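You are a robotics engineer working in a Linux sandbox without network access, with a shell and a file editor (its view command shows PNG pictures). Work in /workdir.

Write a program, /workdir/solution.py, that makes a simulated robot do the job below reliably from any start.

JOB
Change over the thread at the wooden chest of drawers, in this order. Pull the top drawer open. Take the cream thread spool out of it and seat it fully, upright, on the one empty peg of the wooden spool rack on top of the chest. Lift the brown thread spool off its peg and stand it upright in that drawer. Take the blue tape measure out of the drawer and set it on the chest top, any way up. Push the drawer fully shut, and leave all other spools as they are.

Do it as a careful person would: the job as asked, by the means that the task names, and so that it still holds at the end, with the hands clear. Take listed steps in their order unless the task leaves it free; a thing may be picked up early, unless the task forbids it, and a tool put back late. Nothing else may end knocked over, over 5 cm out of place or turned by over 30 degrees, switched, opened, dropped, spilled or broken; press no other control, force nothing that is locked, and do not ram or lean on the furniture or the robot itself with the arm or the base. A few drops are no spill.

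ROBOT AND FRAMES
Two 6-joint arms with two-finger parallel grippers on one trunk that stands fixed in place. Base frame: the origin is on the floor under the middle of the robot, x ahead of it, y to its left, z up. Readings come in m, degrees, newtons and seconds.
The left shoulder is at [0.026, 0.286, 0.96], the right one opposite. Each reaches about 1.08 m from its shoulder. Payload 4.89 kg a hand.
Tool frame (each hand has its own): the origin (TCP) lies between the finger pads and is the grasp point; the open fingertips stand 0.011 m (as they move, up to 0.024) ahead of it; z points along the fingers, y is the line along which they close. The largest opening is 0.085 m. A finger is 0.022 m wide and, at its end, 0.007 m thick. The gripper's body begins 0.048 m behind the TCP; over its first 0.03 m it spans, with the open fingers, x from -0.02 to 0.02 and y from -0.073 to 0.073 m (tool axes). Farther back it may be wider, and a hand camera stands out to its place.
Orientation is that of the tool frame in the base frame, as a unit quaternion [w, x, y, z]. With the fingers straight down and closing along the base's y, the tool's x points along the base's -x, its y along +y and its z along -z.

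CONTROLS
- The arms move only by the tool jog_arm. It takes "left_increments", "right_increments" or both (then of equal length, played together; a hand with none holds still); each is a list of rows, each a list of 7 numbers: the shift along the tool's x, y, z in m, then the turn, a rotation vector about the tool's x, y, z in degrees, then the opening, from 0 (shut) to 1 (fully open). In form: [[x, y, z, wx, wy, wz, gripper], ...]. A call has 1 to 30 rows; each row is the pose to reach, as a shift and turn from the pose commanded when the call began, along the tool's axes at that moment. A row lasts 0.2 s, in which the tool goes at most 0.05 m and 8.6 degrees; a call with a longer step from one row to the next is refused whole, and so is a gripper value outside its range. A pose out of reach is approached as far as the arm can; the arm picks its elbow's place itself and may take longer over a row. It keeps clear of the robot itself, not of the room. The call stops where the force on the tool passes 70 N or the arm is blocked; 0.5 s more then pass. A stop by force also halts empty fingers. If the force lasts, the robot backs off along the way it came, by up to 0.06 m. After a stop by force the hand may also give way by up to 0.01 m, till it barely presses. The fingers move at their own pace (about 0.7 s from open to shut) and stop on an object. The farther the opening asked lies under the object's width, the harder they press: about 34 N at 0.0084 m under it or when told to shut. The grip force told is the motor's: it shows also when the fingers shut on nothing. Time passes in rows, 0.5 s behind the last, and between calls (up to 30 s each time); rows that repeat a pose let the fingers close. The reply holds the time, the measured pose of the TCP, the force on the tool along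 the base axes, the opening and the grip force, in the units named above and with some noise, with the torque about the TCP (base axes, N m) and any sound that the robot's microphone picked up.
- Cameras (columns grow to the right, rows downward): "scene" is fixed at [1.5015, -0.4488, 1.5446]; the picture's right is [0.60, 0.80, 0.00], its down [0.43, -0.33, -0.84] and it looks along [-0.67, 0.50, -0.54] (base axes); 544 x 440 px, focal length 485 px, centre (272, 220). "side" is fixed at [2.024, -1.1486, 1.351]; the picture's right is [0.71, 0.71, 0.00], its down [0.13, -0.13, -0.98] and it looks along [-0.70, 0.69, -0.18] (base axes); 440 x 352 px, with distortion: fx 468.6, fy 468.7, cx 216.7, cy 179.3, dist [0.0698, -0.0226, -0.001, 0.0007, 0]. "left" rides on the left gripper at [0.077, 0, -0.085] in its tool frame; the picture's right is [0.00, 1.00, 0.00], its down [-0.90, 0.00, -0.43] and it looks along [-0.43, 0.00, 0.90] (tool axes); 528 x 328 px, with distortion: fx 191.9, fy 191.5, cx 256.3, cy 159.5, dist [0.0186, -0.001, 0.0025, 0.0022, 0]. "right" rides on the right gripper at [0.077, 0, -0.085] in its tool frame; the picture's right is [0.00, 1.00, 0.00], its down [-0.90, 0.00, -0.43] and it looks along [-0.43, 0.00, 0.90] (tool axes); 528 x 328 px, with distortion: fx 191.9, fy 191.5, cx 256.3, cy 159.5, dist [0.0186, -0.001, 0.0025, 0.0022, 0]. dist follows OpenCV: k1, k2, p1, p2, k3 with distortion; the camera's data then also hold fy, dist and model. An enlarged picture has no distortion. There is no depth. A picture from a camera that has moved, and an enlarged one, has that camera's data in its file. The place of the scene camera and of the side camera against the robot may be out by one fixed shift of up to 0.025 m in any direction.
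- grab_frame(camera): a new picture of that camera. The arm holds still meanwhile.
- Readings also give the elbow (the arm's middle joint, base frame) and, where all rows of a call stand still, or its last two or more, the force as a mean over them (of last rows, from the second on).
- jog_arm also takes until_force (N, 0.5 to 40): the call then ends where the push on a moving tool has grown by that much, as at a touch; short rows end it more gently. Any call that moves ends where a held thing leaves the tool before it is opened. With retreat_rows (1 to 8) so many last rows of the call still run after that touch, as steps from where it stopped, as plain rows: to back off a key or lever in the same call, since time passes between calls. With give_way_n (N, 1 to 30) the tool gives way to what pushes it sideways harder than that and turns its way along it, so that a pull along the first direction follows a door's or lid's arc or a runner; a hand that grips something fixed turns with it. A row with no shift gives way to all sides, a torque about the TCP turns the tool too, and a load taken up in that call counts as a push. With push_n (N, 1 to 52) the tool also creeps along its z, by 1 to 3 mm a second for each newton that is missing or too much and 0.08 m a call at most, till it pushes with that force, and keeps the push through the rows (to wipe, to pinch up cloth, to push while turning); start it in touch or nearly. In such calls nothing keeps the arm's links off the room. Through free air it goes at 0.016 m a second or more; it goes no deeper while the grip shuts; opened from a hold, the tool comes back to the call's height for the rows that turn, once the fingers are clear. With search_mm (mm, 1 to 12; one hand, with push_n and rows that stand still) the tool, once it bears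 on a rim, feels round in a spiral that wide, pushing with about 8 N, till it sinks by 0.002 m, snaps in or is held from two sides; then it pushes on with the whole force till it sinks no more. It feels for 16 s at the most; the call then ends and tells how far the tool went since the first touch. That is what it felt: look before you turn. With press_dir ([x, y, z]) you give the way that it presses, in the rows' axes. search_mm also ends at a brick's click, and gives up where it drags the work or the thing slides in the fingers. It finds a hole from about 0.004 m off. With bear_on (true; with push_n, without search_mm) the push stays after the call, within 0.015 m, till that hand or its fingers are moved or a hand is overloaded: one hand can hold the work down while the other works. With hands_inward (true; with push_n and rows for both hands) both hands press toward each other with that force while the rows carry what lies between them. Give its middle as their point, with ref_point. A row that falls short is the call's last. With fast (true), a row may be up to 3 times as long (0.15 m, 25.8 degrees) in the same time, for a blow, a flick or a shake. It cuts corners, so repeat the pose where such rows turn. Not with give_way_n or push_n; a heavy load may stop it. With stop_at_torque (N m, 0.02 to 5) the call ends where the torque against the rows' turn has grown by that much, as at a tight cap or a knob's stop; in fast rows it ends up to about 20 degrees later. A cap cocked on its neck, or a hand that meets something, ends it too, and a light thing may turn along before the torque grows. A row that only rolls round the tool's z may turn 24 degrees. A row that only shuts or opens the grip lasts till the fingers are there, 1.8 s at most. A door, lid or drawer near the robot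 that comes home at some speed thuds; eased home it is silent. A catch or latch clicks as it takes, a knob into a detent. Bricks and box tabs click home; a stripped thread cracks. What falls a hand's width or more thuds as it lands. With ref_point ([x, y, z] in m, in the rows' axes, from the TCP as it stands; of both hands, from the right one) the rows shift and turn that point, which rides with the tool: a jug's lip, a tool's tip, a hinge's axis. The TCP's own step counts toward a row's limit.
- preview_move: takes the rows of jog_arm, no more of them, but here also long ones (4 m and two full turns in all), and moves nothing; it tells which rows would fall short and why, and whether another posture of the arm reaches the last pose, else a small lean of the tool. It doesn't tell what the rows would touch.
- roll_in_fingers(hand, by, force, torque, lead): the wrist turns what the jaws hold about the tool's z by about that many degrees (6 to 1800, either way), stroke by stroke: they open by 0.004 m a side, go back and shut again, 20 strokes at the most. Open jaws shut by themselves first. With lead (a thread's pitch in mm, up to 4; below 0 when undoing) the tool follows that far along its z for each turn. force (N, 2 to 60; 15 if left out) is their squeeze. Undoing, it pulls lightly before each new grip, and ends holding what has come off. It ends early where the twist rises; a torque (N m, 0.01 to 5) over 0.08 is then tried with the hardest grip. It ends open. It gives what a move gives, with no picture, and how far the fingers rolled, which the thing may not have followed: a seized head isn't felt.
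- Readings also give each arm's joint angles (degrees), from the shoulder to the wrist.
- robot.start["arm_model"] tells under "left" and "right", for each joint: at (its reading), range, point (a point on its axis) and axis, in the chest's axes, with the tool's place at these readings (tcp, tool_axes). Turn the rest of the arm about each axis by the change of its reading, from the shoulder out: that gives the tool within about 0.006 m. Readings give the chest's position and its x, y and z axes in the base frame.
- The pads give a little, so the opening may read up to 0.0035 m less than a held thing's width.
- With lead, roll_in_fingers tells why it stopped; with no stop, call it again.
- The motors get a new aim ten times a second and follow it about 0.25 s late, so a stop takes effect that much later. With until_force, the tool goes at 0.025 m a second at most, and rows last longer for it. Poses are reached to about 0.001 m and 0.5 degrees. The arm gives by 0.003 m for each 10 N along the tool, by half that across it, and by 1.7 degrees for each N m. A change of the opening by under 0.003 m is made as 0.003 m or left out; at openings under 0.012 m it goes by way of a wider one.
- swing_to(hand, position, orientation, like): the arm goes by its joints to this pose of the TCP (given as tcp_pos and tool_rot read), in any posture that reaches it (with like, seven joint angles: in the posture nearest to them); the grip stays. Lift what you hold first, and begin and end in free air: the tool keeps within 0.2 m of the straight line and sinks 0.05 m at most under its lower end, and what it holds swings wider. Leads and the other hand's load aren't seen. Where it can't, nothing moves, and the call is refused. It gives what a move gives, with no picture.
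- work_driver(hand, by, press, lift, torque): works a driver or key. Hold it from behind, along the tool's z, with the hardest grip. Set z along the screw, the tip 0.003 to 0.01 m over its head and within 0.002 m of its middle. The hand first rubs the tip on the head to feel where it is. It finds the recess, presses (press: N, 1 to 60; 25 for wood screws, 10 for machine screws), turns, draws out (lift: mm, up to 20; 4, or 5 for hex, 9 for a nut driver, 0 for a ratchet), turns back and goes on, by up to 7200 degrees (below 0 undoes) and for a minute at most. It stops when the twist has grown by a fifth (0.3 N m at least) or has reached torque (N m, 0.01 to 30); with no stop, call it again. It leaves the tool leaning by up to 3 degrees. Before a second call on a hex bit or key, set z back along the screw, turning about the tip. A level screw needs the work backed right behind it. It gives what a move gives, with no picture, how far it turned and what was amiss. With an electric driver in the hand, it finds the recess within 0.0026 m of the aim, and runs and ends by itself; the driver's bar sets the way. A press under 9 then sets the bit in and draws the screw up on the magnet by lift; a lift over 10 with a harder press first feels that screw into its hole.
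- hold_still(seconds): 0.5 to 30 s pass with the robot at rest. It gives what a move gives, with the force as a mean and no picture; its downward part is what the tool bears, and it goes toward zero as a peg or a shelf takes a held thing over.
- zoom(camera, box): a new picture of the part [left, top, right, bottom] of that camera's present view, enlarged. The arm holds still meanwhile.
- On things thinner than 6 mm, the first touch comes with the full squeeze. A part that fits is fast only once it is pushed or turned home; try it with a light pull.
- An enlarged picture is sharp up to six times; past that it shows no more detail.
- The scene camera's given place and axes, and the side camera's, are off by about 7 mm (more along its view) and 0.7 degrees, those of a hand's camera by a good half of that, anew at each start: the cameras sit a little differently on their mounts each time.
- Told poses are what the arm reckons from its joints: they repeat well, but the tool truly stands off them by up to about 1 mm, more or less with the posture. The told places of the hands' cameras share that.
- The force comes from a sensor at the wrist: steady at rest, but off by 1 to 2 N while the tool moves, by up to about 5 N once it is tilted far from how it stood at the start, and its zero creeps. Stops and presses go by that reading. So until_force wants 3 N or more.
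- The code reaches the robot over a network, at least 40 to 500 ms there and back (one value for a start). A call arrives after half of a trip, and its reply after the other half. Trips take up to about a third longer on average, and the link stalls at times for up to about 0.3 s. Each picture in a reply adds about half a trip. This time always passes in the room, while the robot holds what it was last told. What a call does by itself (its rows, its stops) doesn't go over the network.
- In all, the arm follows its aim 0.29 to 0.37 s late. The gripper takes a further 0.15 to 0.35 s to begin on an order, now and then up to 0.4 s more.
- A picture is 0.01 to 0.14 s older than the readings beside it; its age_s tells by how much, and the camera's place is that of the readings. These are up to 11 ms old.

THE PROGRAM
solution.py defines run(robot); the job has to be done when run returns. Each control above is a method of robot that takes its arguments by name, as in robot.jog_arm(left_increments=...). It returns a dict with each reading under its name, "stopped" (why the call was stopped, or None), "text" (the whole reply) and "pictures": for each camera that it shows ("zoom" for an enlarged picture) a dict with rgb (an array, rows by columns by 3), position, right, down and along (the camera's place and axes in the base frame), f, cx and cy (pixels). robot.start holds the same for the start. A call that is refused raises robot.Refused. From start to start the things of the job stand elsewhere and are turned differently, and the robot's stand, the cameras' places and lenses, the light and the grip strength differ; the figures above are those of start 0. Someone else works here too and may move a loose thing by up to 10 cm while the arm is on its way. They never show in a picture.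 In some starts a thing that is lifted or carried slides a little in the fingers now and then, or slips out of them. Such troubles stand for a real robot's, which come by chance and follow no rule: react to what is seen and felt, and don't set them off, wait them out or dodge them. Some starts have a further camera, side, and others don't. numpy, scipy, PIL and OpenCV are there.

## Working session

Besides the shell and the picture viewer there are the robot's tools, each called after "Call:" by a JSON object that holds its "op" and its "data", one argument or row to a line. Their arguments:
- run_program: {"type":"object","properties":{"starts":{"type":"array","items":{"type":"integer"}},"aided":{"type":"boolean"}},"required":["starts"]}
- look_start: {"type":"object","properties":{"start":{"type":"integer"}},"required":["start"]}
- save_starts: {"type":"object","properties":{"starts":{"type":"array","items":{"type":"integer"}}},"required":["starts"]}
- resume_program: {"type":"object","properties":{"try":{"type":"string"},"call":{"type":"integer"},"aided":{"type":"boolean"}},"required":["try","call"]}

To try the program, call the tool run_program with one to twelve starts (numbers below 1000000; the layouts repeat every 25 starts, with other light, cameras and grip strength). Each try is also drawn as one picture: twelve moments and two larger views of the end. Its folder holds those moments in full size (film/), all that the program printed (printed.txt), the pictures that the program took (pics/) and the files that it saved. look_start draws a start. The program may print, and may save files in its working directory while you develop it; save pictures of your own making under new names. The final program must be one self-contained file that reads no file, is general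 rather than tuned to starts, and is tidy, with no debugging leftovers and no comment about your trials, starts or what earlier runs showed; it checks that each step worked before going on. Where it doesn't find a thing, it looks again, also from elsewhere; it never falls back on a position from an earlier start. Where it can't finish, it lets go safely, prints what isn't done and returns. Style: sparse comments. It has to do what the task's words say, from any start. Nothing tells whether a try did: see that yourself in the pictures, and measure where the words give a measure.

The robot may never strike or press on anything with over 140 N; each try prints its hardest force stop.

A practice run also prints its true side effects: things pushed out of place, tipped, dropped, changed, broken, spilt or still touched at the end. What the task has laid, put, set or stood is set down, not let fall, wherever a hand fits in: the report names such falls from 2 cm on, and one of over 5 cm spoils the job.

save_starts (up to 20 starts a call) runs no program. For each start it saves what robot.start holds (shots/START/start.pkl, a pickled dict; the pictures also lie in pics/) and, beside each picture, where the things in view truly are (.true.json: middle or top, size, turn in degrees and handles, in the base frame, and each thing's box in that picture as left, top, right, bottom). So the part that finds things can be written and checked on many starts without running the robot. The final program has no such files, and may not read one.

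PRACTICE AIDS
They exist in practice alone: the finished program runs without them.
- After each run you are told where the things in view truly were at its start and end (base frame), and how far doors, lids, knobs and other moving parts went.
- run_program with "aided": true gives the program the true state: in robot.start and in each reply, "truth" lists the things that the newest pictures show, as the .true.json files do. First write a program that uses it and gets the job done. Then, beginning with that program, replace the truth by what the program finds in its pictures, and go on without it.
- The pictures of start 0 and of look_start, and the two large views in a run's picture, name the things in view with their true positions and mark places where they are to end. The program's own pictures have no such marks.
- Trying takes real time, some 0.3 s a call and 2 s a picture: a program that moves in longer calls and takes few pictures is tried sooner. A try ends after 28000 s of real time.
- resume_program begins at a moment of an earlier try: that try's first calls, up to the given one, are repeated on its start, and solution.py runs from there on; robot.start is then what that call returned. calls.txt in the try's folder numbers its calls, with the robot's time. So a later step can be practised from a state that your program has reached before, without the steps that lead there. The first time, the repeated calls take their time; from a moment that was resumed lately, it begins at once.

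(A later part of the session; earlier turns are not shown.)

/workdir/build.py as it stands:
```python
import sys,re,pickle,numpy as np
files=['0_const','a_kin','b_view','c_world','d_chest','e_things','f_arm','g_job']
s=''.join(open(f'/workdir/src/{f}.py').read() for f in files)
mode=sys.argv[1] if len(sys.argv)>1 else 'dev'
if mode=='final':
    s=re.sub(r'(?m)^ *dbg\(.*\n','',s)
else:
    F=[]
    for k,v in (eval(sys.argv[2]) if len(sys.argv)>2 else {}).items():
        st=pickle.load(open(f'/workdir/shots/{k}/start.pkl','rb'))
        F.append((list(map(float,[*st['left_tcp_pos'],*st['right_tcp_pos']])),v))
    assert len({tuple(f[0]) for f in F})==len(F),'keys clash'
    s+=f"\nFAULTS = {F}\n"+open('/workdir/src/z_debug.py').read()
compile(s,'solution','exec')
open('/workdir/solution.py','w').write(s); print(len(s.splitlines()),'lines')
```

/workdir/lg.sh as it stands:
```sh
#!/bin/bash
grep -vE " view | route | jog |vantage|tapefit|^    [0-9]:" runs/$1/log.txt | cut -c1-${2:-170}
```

```bash
cd /workdir && ./lg.sh 044_start0 170 | grep -av "hidden\|rack F\|lowered\|h0.04[0-9]*,c\|h0.067" | awk '/seated/{f=1} f' | head -56
```

```text
[80 236 541] seated [ 0.0005 -0.0009  0.    ]
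[80 236 549] plan -6.7601 left 15 [-0.0036  0.      0.0185] [-0.212  -0.1484 -0.9659] False
[84 252 572] again T([0.7214 0.3148 0.962 ],h0.0540,c[0.27 0.18 0.11]) T([0.7226 0.3135 0.962 ],h0.0540,c[0.27 0.18 0.11])
[87 258 583] gripped 0.0286 [-0.4 -0.4  1.1] [0.0003 0.0001 0.0004]
[88 261 590] bring [-0.298  -0.3955  0.769 ] 0.3785 [-0.2241  0.1294 -0.9659]
[89 266 601] TROUBLE the left arm was stopped: stopped in row 21 (left hand): the held thing left the tool; the commanded pose is now the measured one 
[109 293 678] survey 
[109 293 686] lyingfit [ 0.9175 -0.1829  0.706 ] [0.8055 0.7642 0.7479 0.8506]
[161 367 849] lyingfit [ 0.9188 -0.1823  0.6755] [0.7418 0.9067 0.8881 0.8995]
[161 367 849] ends T([ 0.9175 -0.1829  0.769 ],h0.0290,yaw40.5,c[0.31 0.19 0.12]) T([ 0.9188 -0.1823  0.769 ],h0.0290,yaw38.7,c[0.31 0.19 0.12]) -8.8467
[161 367 867] plan -32.6781 right -10 [0.     0.     0.0165] [ 0.1126 -0.1322 -0.9848] False
[164 390 906] lyingfit [ 0.9172 -0.1831  0.7235] [0.9477 0.9341 0.8842 0.8869]
[164 390 906] again T([ 0.9175 -0.1829  0.769 ],h0.0290,yaw220.5,c[0.31 0.19 0.12]) T([ 0.9172 -0.1831  0.769 ],h0.0290,yaw221.5,c[0.31 0.19 0.12])
[168 398 924] gripped 0.0272 [-0.2  0.2  0.3] [ 0.0002  0.0003 -0.0004]
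[169 400 936] bring [-0.35  -0.175  0.95 ] -23.2707 [-0.1677  0.0449 -0.9848]
[171 412 966] TROUBLE the right arm was stopped: stopped in row 7 (right hand): the held thing left the tool; the commanded pose is now the measured one 
[193 448 1055] survey 
[199 471 1100] ends T([0.6341 0.0993 0.769 ],h0.0540,c[0.31 0.19 0.12]) None 0
[204 477 1114] ends T([0.6341 0.0993 0.769 ],h0.0540,c[0.31 0.19 0.12]) None 0
[209 480 1124] ends T([0.6341 0.0993 0.769 ],h0.0540,c[0.31 0.19 0.12]) None 0
[214 483 1134] ends T([0.6341 0.0993 0.769 ],h0.0540,c[0.31 0.19 0.12]) None 0
[219 486 1142] ends T([0.6341 0.0993 0.769 ],h0.0540,c[0.31 0.19 0.12]) None 0
[219 486 1142] TROUBLE it is no longer where it was 
[236 520 1219] survey 
    T([0.6342 0.0947 0.769 ],h0.0565,c[0.55 0.39 0.28])
[242 540 1247] ends T([0.6342 0.0947 0.769 ],h0.0540,c[0.31 0.19 0.12]) None 0
[247 548 1260] ends T([0.6342 0.0947 0.769 ],h0.0540,c[0.31 0.19 0.12]) None 0
[252 553 1269] ends T([0.6342 0.0947 0.769 ],h0.0540,c[0.31 0.19 0.12]) None 0
[257 556 1277] ends T([0.6342 0.0947 0.769 ],h0.0540,c[0.31 0.19 0.12]) None 0
[262 559 1284] ends T([0.6342 0.0947 0.769 ],h0.0540,c[0.31 0.19 0.12]) None 0
[262 559 1284] TROUBLE it is no longer where it was 
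[278 585 1335] survey 
[278 585 1340] lyingfit [0.6295 0.0964 0.9614] [0.4808 0.3541 0.4395 0.0509]
[290 621 1404] survey []
[290 621 1409] lyingfit [0.5611 0.0753 2.7696] [0.2072 0.5782 0.7373 0.005 ]
[290 621 1409] TROUBLE the spool was not found 
[307 656 1507] survey 
[313 674 1545] ends T([0.6346 0.1001 0.769 ],h0.0540,c[0.31 0.19 0.12]) None 0
[318 680 1562] ends T([0.6346 0.1001 0.769 ],h0.0540,c[0.31 0.19 0.12]) None 0
[323 685 1575] ends T([0.6346 0.1001 0.769 ],h0.0540,c[0.31 0.19 0.12]) None 0
[328 688 1585] ends T([0.6346 0.1001 0.769 ],h0.0540,c[0.31 0.19 0.12]) None 0
[333 691 1593] ends T([0.6346 0.1001 0.769 ],h0.0540,c[0.31 0.19 0.12]) None 0
[333 691 1593] TROUBLE it is no longer where it was 
[353 728 1664] survey 
    T([0.6345 0.0952 0.769 ],h0.0536,c[0.56 0.39 0.29])
[360 750 1703] ends T([0.6345 0.0952 0.769 ],h0.0540,c[0.31 0.19 0.12]) None 0
[365 756 1719] ends T([0.6345 0.0952 0.769 ],h0.0540,c[0.31 0.19 0.12]) None 0
[370 760 1732] ends T([0.6345 0.0952 0.769 ],h0.0540,c[0.31 0.19 0.12]) None 0
[375 764 1742] ends T([0.6345 0.0952 0.769 ],h0.0540,c[0.31 0.19 0.12]) None 0
[380 766 1751] ends T([0.6345 0.0952 0.769 ],h0.0540,c[0.31 0.19 0.12]) None 0
[380 766 1751] TROUBLE it is no longer where it was 
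[399 797 1835] survey 
[399 797 1841] lyingfit [0.639  0.1018 2.577 ] [0.4912 0.3737 0.0084 0.6744]
[414 849 1935] survey []
[414 849 1941] lyingfit [1.3498 0.4826 0.2466] [0.5694 0.0172 0.2409 0.2484]
[414 849 1941] TROUBLE the spool was not found 
```

View /workdir/runs/044_start0/film.png

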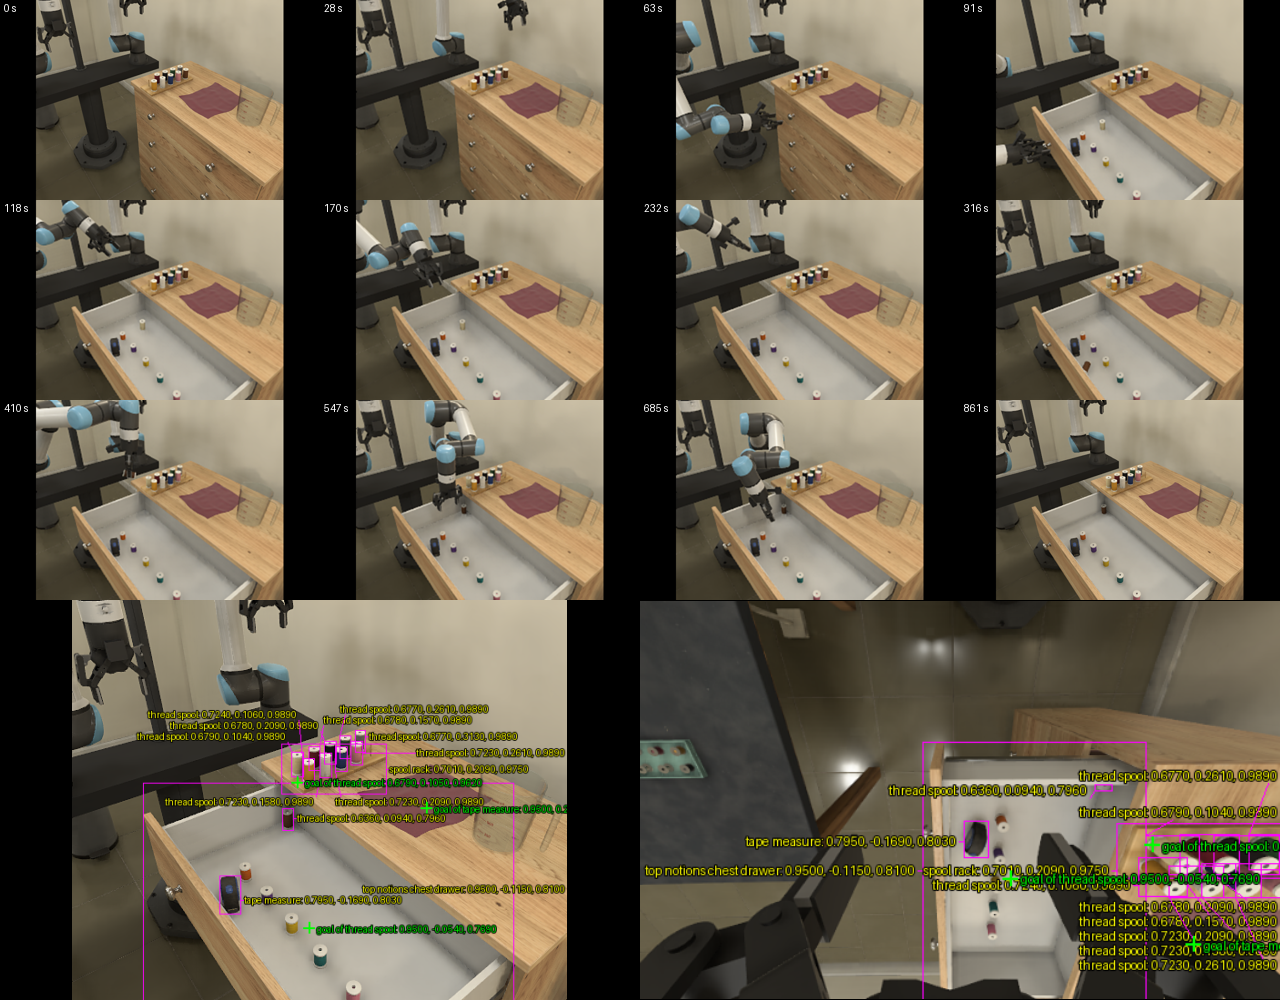

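```bash
cd /workdir && python3 build.py final && python3 unused.py; awk 'length>120' solution.py | wc -l; grep -n -i "dbg\|debug\|truth\|fault" solution.py | head; wc -l solution.py; diff <(cat old/final_v1.py) solution.py | head -300
```

```text
1843 lines
unused def run
0
1063:        chance = np.random.default_rng(0)
1393:            best = min(spools, default=None,
1843 solution.py
30c30
< SPOOL_R, SPOOL_H, REEL_H = 0.0145, 0.054, 0.043
---
> SPOOL_R, SPOOL_H, REEL_H, REEL_CORE = 0.0145, 0.054, 0.043, 0.016
48a49,52
> class NoWay(Trouble):
>     """The arm cannot get to a pose without touching something."""
> 
> 
554,556c558
<             # The pads find no hold between a reel's flanges.
<             skews = (0, 15, 165) if self.is_reel() else (0, 15, 60, 75, 90, 105, 120, 165)
<             turns = np.array([self.yaw])
---
>             turns, skews = np.array([self.yaw]), (0, 15, 60, 75, 90, 105, 120, 165)
701,702c703,704
< def find_lying(views, level, colour, length):
<     """The spool of this colour that lies on its side on a level, or None."""
---
> def fit_thread(views, level, colour, length):
>     """The place and turn at which the outline of a lying spool's thread fits the views, or None."""
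722c724,733
<     return on_its_side([*x[:2], level.z], length, x[2], colour) if fine_edges(x).min() > 0.2 else None
---
>     return x if fine_edges(x).min() > 0.2 else None
> 
> 
> def find_lying(views, level, colour, length):
>     """The spool of this colour that lies on its side on a level, or None."""
>     x = fit_thread(views, level, colour, length)
>     if x is None and length == REEL_H:
>         # A standing reel shows so little thread that its colour may come out too grey.
>         x = fit_thread(views, level, np.square(colour) / np.cbrt(np.prod(colour) + 1e-9), length)
>     return None if x is None else on_its_side([*x[:2], level.z], length, x[2], colour)
1077c1088
<                 raise Trouble(f"no clear way for the {self.name} arm")
---
>                 raise NoWay(f"no clear way for the {self.name} arm")
1419a1431,1432
>         above = spool.foot + UP * 0.24
>         eyes = Area(above, (0.06, 0.21), spool.yaw) if spool.is_reel() else Area(above, 0.13)
1421c1434
<             self.vantage(Area(spool.foot + UP * 0.24, 0.13), points, visited)
---
>             self.vantage(eyes, points, visited)
1470c1483,1484
<         room = gather(self.loose[FLOOR_Z], Solids()).distance(spots + UP * 0.02, need + 0.032)
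---
>         others = gather(itertools.filterfalse(thing.same, self.loose[FLOOR_Z]), Solids())
>         room = others.distance(spots + UP * 0.02, need + 0.032)
1475c1489,1490
<         room = np.minimum(room, self.solids().distance(spots + UP * 0.04) + 0.02)
---
>         off_rack = np.max(np.abs(self.rack.local(spots)[:, :2]) - RACK_HALF, 1)
>         room = np.min([room, off_rack, self.solids().distance(spots + UP * 0.04) + 0.02], 0)
1567c1582
<         arm.fingers(thing.size.min() - 0.012)
---
>         arm.fingers((REEL_CORE if thing.is_reel() else thing.size.min()) - 0.012)
1594,1599c1609,1620
<         """Carries the held thing over the best spot of the goal."""
<         arm, grip = self.arm, self.held
<         score, spot, rot = self.best_place(arm, grip, *goal(arm, grip.thing), self.solids())
<         if not np.isfinite(score):
<             raise Trouble("there is no place for it in reach")
<         arm.travel(grip.standing(spot, rot) + rise_over(spot), rot, self.solids())
---
>         """Carries the held thing over the best spot of the goal to which there is a clear way."""
>         arm, grip, solids = self.arm, self.held, self.solids()
>         spots, bonus = goal(arm, grip.thing)
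>         while True:
>             score, spot, rot = self.best_place(arm, grip, spots, bonus, solids)
>             if not np.isfinite(score):
>                 raise Trouble("there is no place for it in reach")
>             with contextlib.suppress(NoWay):
>                 arm.travel(grip.standing(spot, rot) + rise_over(spot), rot, solids)
>                 break
>             others = np.linalg.norm(spots - spot, axis=1) > 0.07
>             spots, bonus = spots[others], bonus[others]
1767c1788
<                 self.move(strayed, functools.partial(self.free_floor, area=Area(reel.foot, 0.02)))
---
>                 self.move(strayed, functools.partial(self.free_floor, area=Area(reel.foot, 0.007)))
```

Call:
{"op": "run_program", "data": {
  "starts": [181,182,183,184,185,186,187,188,189,190,191,192],
  "aided": false
}}

```text
start 181: the program ran to its end; ended at 302 s after 100 calls; force stops 0; side effects: none; picture: runs/045_start181/film.png
truly, at the start (base frame, m): top notions chest drawer middle [0.797, 0.051, 0.81], slid to 0.0 (shut 0.0, open 0.343); free peg top [0.904, 0.33, 0.962], turned -135.0 degrees; thread spool middle [1.019, 0.151, 0.989], turned -135.0 degrees; notions chest top top [0.845, 0.004, 0.95], turned -135.0 degrees; measuring jug middle [0.704, -0.138, 1.022], turned -135.0 degrees
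truly, at the end (base frame, m): top notions chest drawer middle [0.797, 0.051, 0.81], slid to 0.0 (shut 0.0, open 0.343); thread spool middle [0.905, 0.33, 0.989], turned 135.0 degrees; free peg top [0.904, 0.33, 0.962], turned -135.0 degrees; thread spool middle [0.82, -0.059, 0.796], turned 105.0 degrees; tape measure middle [0.833, 0.226, 0.983], turned 106.0 degrees; notions chest top top [0.845, 0.004, 0.95], turned -135.0 degrees; measuring jug middle [0.704, -0.138, 1.022], turned -135.0 degrees
truly, parts that move: top notions chest drawer slides from 0 (shut) to 343 (open) mm: 0 at the start, 0 to 343 on the way, 0 at the end; second notions chest drawer slides from 0 (shut) to 343 (open) mm: 0 at the start, 0 to 0 on the way, 0 at the end
Done.

start 182: the program ran to its end; ended at 296 s after 101 calls; force stops 0; side effects: none; picture: runs/045_start182/film.png
truly, at the start (base frame, m): top notions chest drawer middle [0.797, 0.051, 0.81], slid to 0.0 (shut 0.0, open 0.343); free peg top [0.904, 0.33, 0.962], turned -135.0 degrees; thread spool middle [1.019, 0.151, 0.989], turned -135.0 degrees; notions chest top top [0.845, 0.004, 0.95], turned -135.0 degrees; measuring jug middle [0.704, -0.138, 1.022], turned -135.0 degrees; fabric offcut middle [0.847, 0.012, 0.951], its own corners [[1.019, -0.011, 0.95], [0.847, 0.175, 0.952], [0.692, 0.04, 0.951], [0.864, -0.145, 0.955]], 100% lying open
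truly, at the end (base frame, m): top notions chest drawer middle [0.797, 0.051, 0.81], slid to 0.0 (shut 0.0, open 0.343); thread spool middle [0.903, 0.33, 0.989], turned -2.0 degrees; free peg top [0.904, 0.33, 0.962], turned -135.0 degrees; thread spool middle [0.807, -0.071, 0.796], turned 105.0 degrees; tape measure middle [0.835, 0.226, 0.983], turned 15.0 degrees; notions chest top top [0.845, 0.004, 0.95], turned -135.0 degrees; measuring jug middle [0.704, -0.138, 1.022], turned -135.0 degrees; fabric offcut middle [0.847, 0.012, 0.951], its own corners [[1.019, -0.011, 0.95], [0.847, 0.175, 0.952], [0.692, 0.04, 0.951], [0.864, -0.145, 0.955]], 100% lying open
truly, parts that move: top notions chest drawer slides from 0 (shut) to 343 (open) mm: 0 at the start, 0 to 343 on the way, 0 at the end; second notions chest drawer slides from 0 (shut) to 343 (open) mm: 0 at the start, 0 to 0 on the way, 0 at the end
Done.

start 183: the program ran to its end; ended at 343 s after 116 calls; force stops 0; side effects: none; picture: runs/045_start183/film.png
truly, at the start (base frame, m): top notions chest drawer middle [1.0, 0.228, 0.81], slid to 0.0 (shut 0.0, open 0.343); free peg top [0.727, 0.106, 0.962], turned 0.0 degrees; thread spool middle [0.773, 0.314, 0.989], turned 0.0 degrees; notions chest top top [1.0, 0.295, 0.95], turned 0.0 degrees
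truly, at the end (base frame, m): top notions chest drawer middle [1.0, 0.228, 0.81], slid to 0.0 (shut 0.0, open 0.343); thread spool middle [0.727, 0.107, 0.989], turned -49.0 degrees; free peg top [0.727, 0.106, 0.962], turned 0.0 degrees; thread spool middle [0.702, 0.243, 0.796], turned -170.0 degrees; tape measure middle [0.649, 0.341, 0.983], turned -150.0 degrees; notions chest top top [1.0, 0.295, 0.95], turned 0.0 degrees
truly, parts that move: top notions chest drawer slides from 0 (shut) to 343 (open) mm: 0 at the start, 0 to 343 on the way, 0 at the end; second notions chest drawer slides from 0 (shut) to 343 (open) mm: 0 at the start, 0 to 0 on the way, 0 at the end
Done.

start 184: the program ran to its end; ended at 316 s after 97 calls; force stops 0; side effects: none; picture: runs/045_start184/film.png
truly, at the start (base frame, m): top notions chest drawer middle [0.797, 0.051, 0.81], slid to 0.0 (shut 0.0, open 0.343); free peg top [0.904, 0.33, 0.962], turned -135.0 degrees; thread spool middle [1.019, 0.151, 0.989], turned -135.0 degrees; notions chest top top [0.845, 0.004, 0.95], turned -135.0 degrees; measuring jug middle [0.704, -0.138, 1.022], turned -135.0 degrees; thread spool middle [0.872, 0.298, 0.989], turned -135.0 degrees
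truly, at the end (base frame, m): top notions chest drawer middle [0.797, 0.051, 0.81], slid to 0.0 (shut 0.0, open 0.343); thread spool middle [0.905, 0.33, 0.989], turned 33.0 degrees; free peg top [0.904, 0.33, 0.962], turned -135.0 degrees; thread spool middle [0.736, -0.142, 0.796], turned 105.0 degrees; tape measure middle [0.834, 0.227, 0.983], turned -150.0 degrees; notions chest top top [0.845, 0.004, 0.95], turned -135.0 degrees; measuring jug middle [0.704, -0.138, 1.022], turned -135.0 degrees; thread spool middle [0.872, 0.298, 0.989], turned -135.0 degrees
truly, parts that move: top notions chest drawer slides from 0 (shut) to 343 (open) mm: 0 at the start, 0 to 343 on the way, 0 at the end; second notions chest drawer slides from 0 (shut) to 343 (open) mm: 0 at the start, 0 to 0 on the way, 0 at the end
Done.

start 185: the program ran to its end; ended at 347 s after 130 calls; force stops 0; side effects: none; picture: runs/045_start185/film.png
truly, at the start (base frame, m): top notions chest drawer middle [0.797, 0.051, 0.81], slid to 0.0 (shut 0.0, open 0.343); free peg top [0.904, 0.33, 0.962], turned -135.0 degrees; thread spool middle [1.019, 0.151, 0.989], turned -135.0 degrees; notions chest top top [0.845, 0.004, 0.95], turned -135.0 degrees; measuring jug middle [0.704, -0.138, 1.022], turned -135.0 degrees
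truly, at the end (base frame, m): top notions chest drawer middle [0.797, 0.051, 0.81], slid to 0.0 (shut 0.0, open 0.343); thread spool middle [0.905, 0.33, 0.989], turned -176.0 degrees; free peg top [0.904, 0.33, 0.962], turned -135.0 degrees; thread spool middle [0.807, -0.072, 0.796], turned 116.0 degrees; tape measure middle [0.627, 0.021, 0.983], turned -165.0 degrees; notions chest top top [0.845, 0.004, 0.95], turned -135.0 degrees; measuring jug middle [0.704, -0.138, 1.022], turned -135.0 degrees
truly, parts that move: top notions chest drawer slides from 0 (shut) to 343 (open) mm: 0 at the start, 0 to 343 on the way, 0 at the end; second notions chest drawer slides from 0 (shut) to 343 (open) mm: 0 at the start, 0 to 0 on the way, 0 at the end
lay out tape: the left arm was stopped: stopped in row 8 (left hand): the held thing left the tool; the commanded pose is now the measured one
Done.

start 186: the program ran to its end; ended at 321 s after 120 calls; force stops 0; side effects: none; picture: runs/045_start186/film.png
truly, at the start (base frame, m): top notions chest drawer middle [1.0, 0.228, 0.81], slid to 0.0 (shut 0.0, open 0.343); free peg top [0.727, 0.106, 0.962], turned 0.0 degrees; thread spool middle [0.773, 0.314, 0.989], turned 0.0 degrees; notions chest top top [1.0, 0.295, 0.95], turned 0.0 degrees; thread spool middle [0.727, 0.262, 0.989], turned 0.0 degrees; thread spool middle [0.727, 0.314, 0.989], turned 0.0 degrees; thread spool middle [0.727, 0.21, 0.989], turned 0.0 degrees; thread spool middle [0.727, 0.158, 0.989], turned 0.0 degrees; thread spool middle [0.773, 0.262, 0.989], turned 0.0 degrees; thread spool middle [0.773, 0.21, 0.989], turned 0.0 degrees; spool rack middle [0.75, 0.21, 0.975], turned 0.0 degrees;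 thread spool middle [0.773, 0.158, 0.989], turned 0.0 degrees; thread spool middle [0.773, 0.106, 0.989], turned 0.0 degrees
truly, at the end (base frame, m): top notions chest drawer middle [1.0, 0.228, 0.81], slid to 0.0 (shut 0.0, open 0.343); thread spool middle [0.728, 0.106, 0.989], turned -132.0 degrees; free peg top [0.727, 0.106, 0.962], turned 0.0 degrees; thread spool middle [0.701, 0.182, 0.796], turned -5.0 degrees; tape measure middle [0.88, 0.119, 0.983], turned -135.0 degrees; notions chest top top [1.0, 0.295, 0.95], turned 0.0 degrees; thread spool middle [0.727, 0.262, 0.989], turned 0.0 degrees; thread spool middle [0.727, 0.314, 0.989], turned 0.0 degrees; thread spool middle [0.727, 0.21, 0.989], turned 0.0 degrees; thread spool middle [0.727, 0.158, 0.989], turned 0.0 degrees; thread spool middle [0.773, 0.262, 0.989], turned 0.0 degrees; thread spool middle [0.773, 0.21, 0.989], turned 0.0 degrees; spool rack middle [0.75, 0.21, 0.975], turned 0.0 degrees; thread spool middle [0.773, 0.158, 0.989], turned 0.0 degrees; thread spool middle [0.773, 0.106, 0.989], turned 0.0 degrees
truly, parts that move: top notions chest drawer slides from 0 (shut) to 343 (open) mm: 0 at the start, 0 to 343 on the way, 0 at the end; second notions chest drawer slides from 0 (shut) to 343 (open) mm: 0 at the start, 0 to 0 on the way, 0 at the end
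Done.

start 187: the program ran to its end; ended at 297 s after 100 calls; force stops 0; side effects: none; picture: runs/045_start187/film.png
truly, at the start (base frame, m): top notions chest drawer middle [0.797, 0.051, 0.81], slid to 0.0 (shut 0.0, open 0.343); free peg top [0.904, 0.33, 0.962], turned -135.0 degrees; thread spool middle [1.019, 0.151, 0.989], turned -135.0 degrees; notions chest top top [0.845, 0.004, 0.95], turned -135.0 degrees; measuring jug middle [0.704, -0.138, 1.022], turned -135.0 degrees
truly, at the end (base frame, m): top notions chest drawer middle [0.797, 0.051, 0.81], slid to -0.0 (shut 0.0, open 0.343); thread spool middle [0.904, 0.33, 0.989], turned 122.0 degrees; free peg top [0.904, 0.33, 0.962], turned -135.0 degrees; thread spool middle [0.809, -0.071, 0.796], turned 105.0 degrees; tape measure middle [0.623, 0.014, 0.983], turned 90.0 degrees; notions chest top top [0.845, 0.004, 0.95], turned -135.0 degrees; measuring jug middle [0.704, -0.138, 1.022], turned -135.0 degrees
truly, parts that move: top notions chest drawer slides from 0 (shut) to 343 (open) mm: 0 at the start, 0 to 343 on the way, -0 at the end; second notions chest drawer slides from 0 (shut) to 343 (open) mm: 0 at the start, 0 to 0 on the way, 0 at the end
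Done.

start 188: the program ran to its end; ended at 337 s after 120 calls; force stops 0; side effects: none; picture: runs/045_start188/film.png
truly, at the start (base frame, m): top notions chest drawer middle [1.0, 0.228, 0.81], slid to 0.0 (shut 0.0, open 0.343); free peg top [0.727, 0.106, 0.962], turned 0.0 degrees; thread spool middle [0.773, 0.314, 0.989], turned 0.0 degrees; notions chest top top [1.0, 0.295, 0.95], turned 0.0 degrees
truly, at the end (base frame, m): top notions chest drawer middle [1.0, 0.228, 0.81], slid to -0.0 (shut 0.0, open 0.343); thread spool middle [0.726, 0.106, 0.989], turned 27.0 degrees; free peg top [0.727, 0.106, 0.962], turned 0.0 degrees; thread spool middle [0.702, 0.222, 0.796], turned -36.0 degrees; tape measure middle [0.651, 0.121, 0.983], turned 75.0 degrees; notions chest top top [1.0, 0.295, 0.95], turned 0.0 degrees
truly, parts that move: top notions chest drawer slides from 0 (shut) to 343 (open) mm: 0 at the start, 0 to 343 on the way, -0 at the end; second notions chest drawer slides from 0 (shut) to 343 (open) mm: 0 at the start, 0 to 0 on the way, 0 at the end
Done.

start 189: the program ran to its end; ended at 515 s after 204 calls; force stops 0; side effects: none; picture: runs/045_start189/film.png
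truly, at the start (base frame, m): top notions chest drawer middle [0.797, 0.051, 0.81], slid to 0.0 (shut 0.0, open 0.343); free peg top [0.904, 0.33, 0.962], turned -135.0 degrees; thread spool middle [1.019, 0.151, 0.989], turned -135.0 degrees; notions chest top top [0.845, 0.004, 0.95], turned -135.0 degrees; measuring jug middle [0.704, -0.138, 1.022], turned -135.0 degrees
truly, at the end (base frame, m): top notions chest drawer middle [0.797, 0.051, 0.81], slid to -0.0 (shut 0.0, open 0.343); thread spool middle [0.904, 0.33, 0.989], turned -91.0 degrees; free peg top [0.904, 0.33, 0.962], turned -135.0 degrees; thread spool middle [0.748, -0.128, 0.796], turned 50.0 degrees; tape measure middle [0.832, 0.226, 0.983], turned 15.0 degrees; notions chest top top [0.845, 0.004, 0.95], turned -135.0 degrees; measuring jug middle [0.704, -0.138, 1.022], turned -135.0 degrees
truly, parts that move: top notions chest drawer slides from 0 (shut) to 343 (open) mm: 0 at the start, 0 to 343 on the way, -0 at the end; second notions chest drawer slides from 0 (shut) to 343 (open) mm: 0 at the start, 0 to 0 on the way, 0 at the end
stow brown: the left arm was stopped: stopped in row 4 (left hand): the held thing left the tool; the commanded pose is now the measured one
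stow brown: the fingers missed it
Done.

start 190: the program ran to its end; ended at 262 s after 97 calls; force stops 0; side effects: none; picture: runs/045_start190/film.png
truly, at the start (base frame, m): top notions chest drawer middle [0.797, 0.051, 0.81], slid to 0.0 (shut 0.0, open 0.343); free peg top [0.904, 0.33, 0.962], turned -135.0 degrees; thread spool middle [1.019, 0.151, 0.989], turned -135.0 degrees; notions chest top top [0.845, 0.004, 0.95], turned -135.0 degrees; measuring jug middle [0.704, -0.138, 1.022], turned -135.0 degrees
truly, at the end (base frame, m): top notions chest drawer middle [0.797, 0.051, 0.81], slid to -0.0 (shut 0.0, open 0.343); thread spool middle [0.905, 0.33, 0.989], turned -114.0 degrees; free peg top [0.904, 0.33, 0.962], turned -135.0 degrees; thread spool middle [0.736, -0.144, 0.796], turned 105.0 degrees; tape measure middle [0.833, 0.225, 0.983], turned -120.0 degrees; notions chest top top [0.845, 0.004, 0.95], turned -135.0 degrees; measuring jug middle [0.704, -0.138, 1.022], turned -135.0 degrees
truly, parts that move: top notions chest drawer slides from 0 (shut) to 343 (open) mm: 0 at the start, 0 to 343 on the way, -0 at the end; second notions chest drawer slides from 0 (shut) to 343 (open) mm: 0 at the start, 0 to 0 on the way, 0 at the end
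Done.

start 191: the program ran to its end; ended at 276 s after 101 calls; force stops 0; side effects: none; picture: runs/045_start191/film.png
truly, at the start (base frame, m): top notions chest drawer middle [0.797, 0.051, 0.81], slid to -0.0 (shut 0.0, open 0.343); free peg top [0.904, 0.33, 0.962], turned -135.0 degrees; thread spool middle [1.019, 0.151, 0.989], turned -135.0 degrees; notions chest top top [0.845, 0.004, 0.95], turned -135.0 degrees; measuring jug middle [0.704, -0.138, 1.022], turned -135.0 degrees; fabric offcut middle [0.847, 0.012, 0.951], its own corners [[1.019, -0.011, 0.95], [0.847, 0.175, 0.952], [0.692, 0.04, 0.951], [0.864, -0.145, 0.955]], 100% lying open
truly, at the end (base frame, m): top notions chest drawer middle [0.797, 0.051, 0.81], slid to 0.0 (shut 0.0, open 0.343); thread spool middle [0.905, 0.331, 0.989], turned -2.0 degrees; free peg top [0.904, 0.33, 0.962], turned -135.0 degrees; thread spool middle [0.822, -0.059, 0.796], turned 105.0 degrees; tape measure middle [0.834, 0.226, 0.983], turned 15.0 degrees; notions chest top top [0.845, 0.004, 0.95], turned -135.0 degrees; measuring jug middle [0.704, -0.138, 1.022], turned -135.0 degrees; fabric offcut middle [0.847, 0.012, 0.951], its own corners [[1.019, -0.011, 0.95], [0.847, 0.175, 0.952], [0.692, 0.04, 0.951], [0.864, -0.145, 0.955]], 100% lying open
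truly, parts that move: top notions chest drawer slides from 0 (shut) to 343 (open) mm: -0 at the start, -0 to 343 on the way, 0 at the end; second notions chest drawer slides from 0 (shut) to 343 (open) mm: 0 at the start, 0 to 0 on the way, 0 at the end
Done.

start 192: the program ran to its end; ended at 268 s after 98 calls; force stops 0; side effects: none; picture: runs/045_start192/film.png
truly, at the start (base frame, m): top notions chest drawer middle [0.797, 0.051, 0.81], slid to 0.0 (shut 0.0, open 0.343); free peg top [0.904, 0.33, 0.962], turned -135.0 degrees; thread spool middle [1.019, 0.151, 0.989], turned -135.0 degrees; notions chest top top [0.845, 0.004, 0.95], turned -135.0 degrees; measuring jug middle [0.704, -0.138, 1.022], turned -135.0 degrees
truly, at the end (base frame, m): top notions chest drawer middle [0.797, 0.051, 0.81], slid to -0.0 (shut 0.0, open 0.343); thread spool middle [0.906, 0.33, 0.989], turned -8.0 degrees; free peg top [0.904, 0.33, 0.962], turned -135.0 degrees; thread spool middle [0.82, -0.057, 0.796], turned 105.0 degrees; tape measure middle [0.827, 0.221, 0.983], turned -61.0 degrees; notions chest top top [0.845, 0.004, 0.95], turned -135.0 degrees; measuring jug middle [0.704, -0.138, 1.022], turned -135.0 degrees
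truly, parts that move: top notions chest drawer slides from 0 (shut) to 343 (open) mm: 0 at the start, 0 to 343 on the way, -0 at the end; second notions chest drawer slides from 0 (shut) to 343 (open) mm: 0 at the start, 0 to 0 on the way, 0 at the end
Done.
```

```bash
cd /workdir && cp solution.py old/final_v2.py && rm -rf old/src_v9 && cp -r src old/src_v9 && ls runs | tail -14
```

```text
044_start5
044_start7
045_start181
045_start182
045_start183
045_start184
045_start185
045_start186
045_start187
045_start188
045_start189
045_start190
045_start191
045_start192
```

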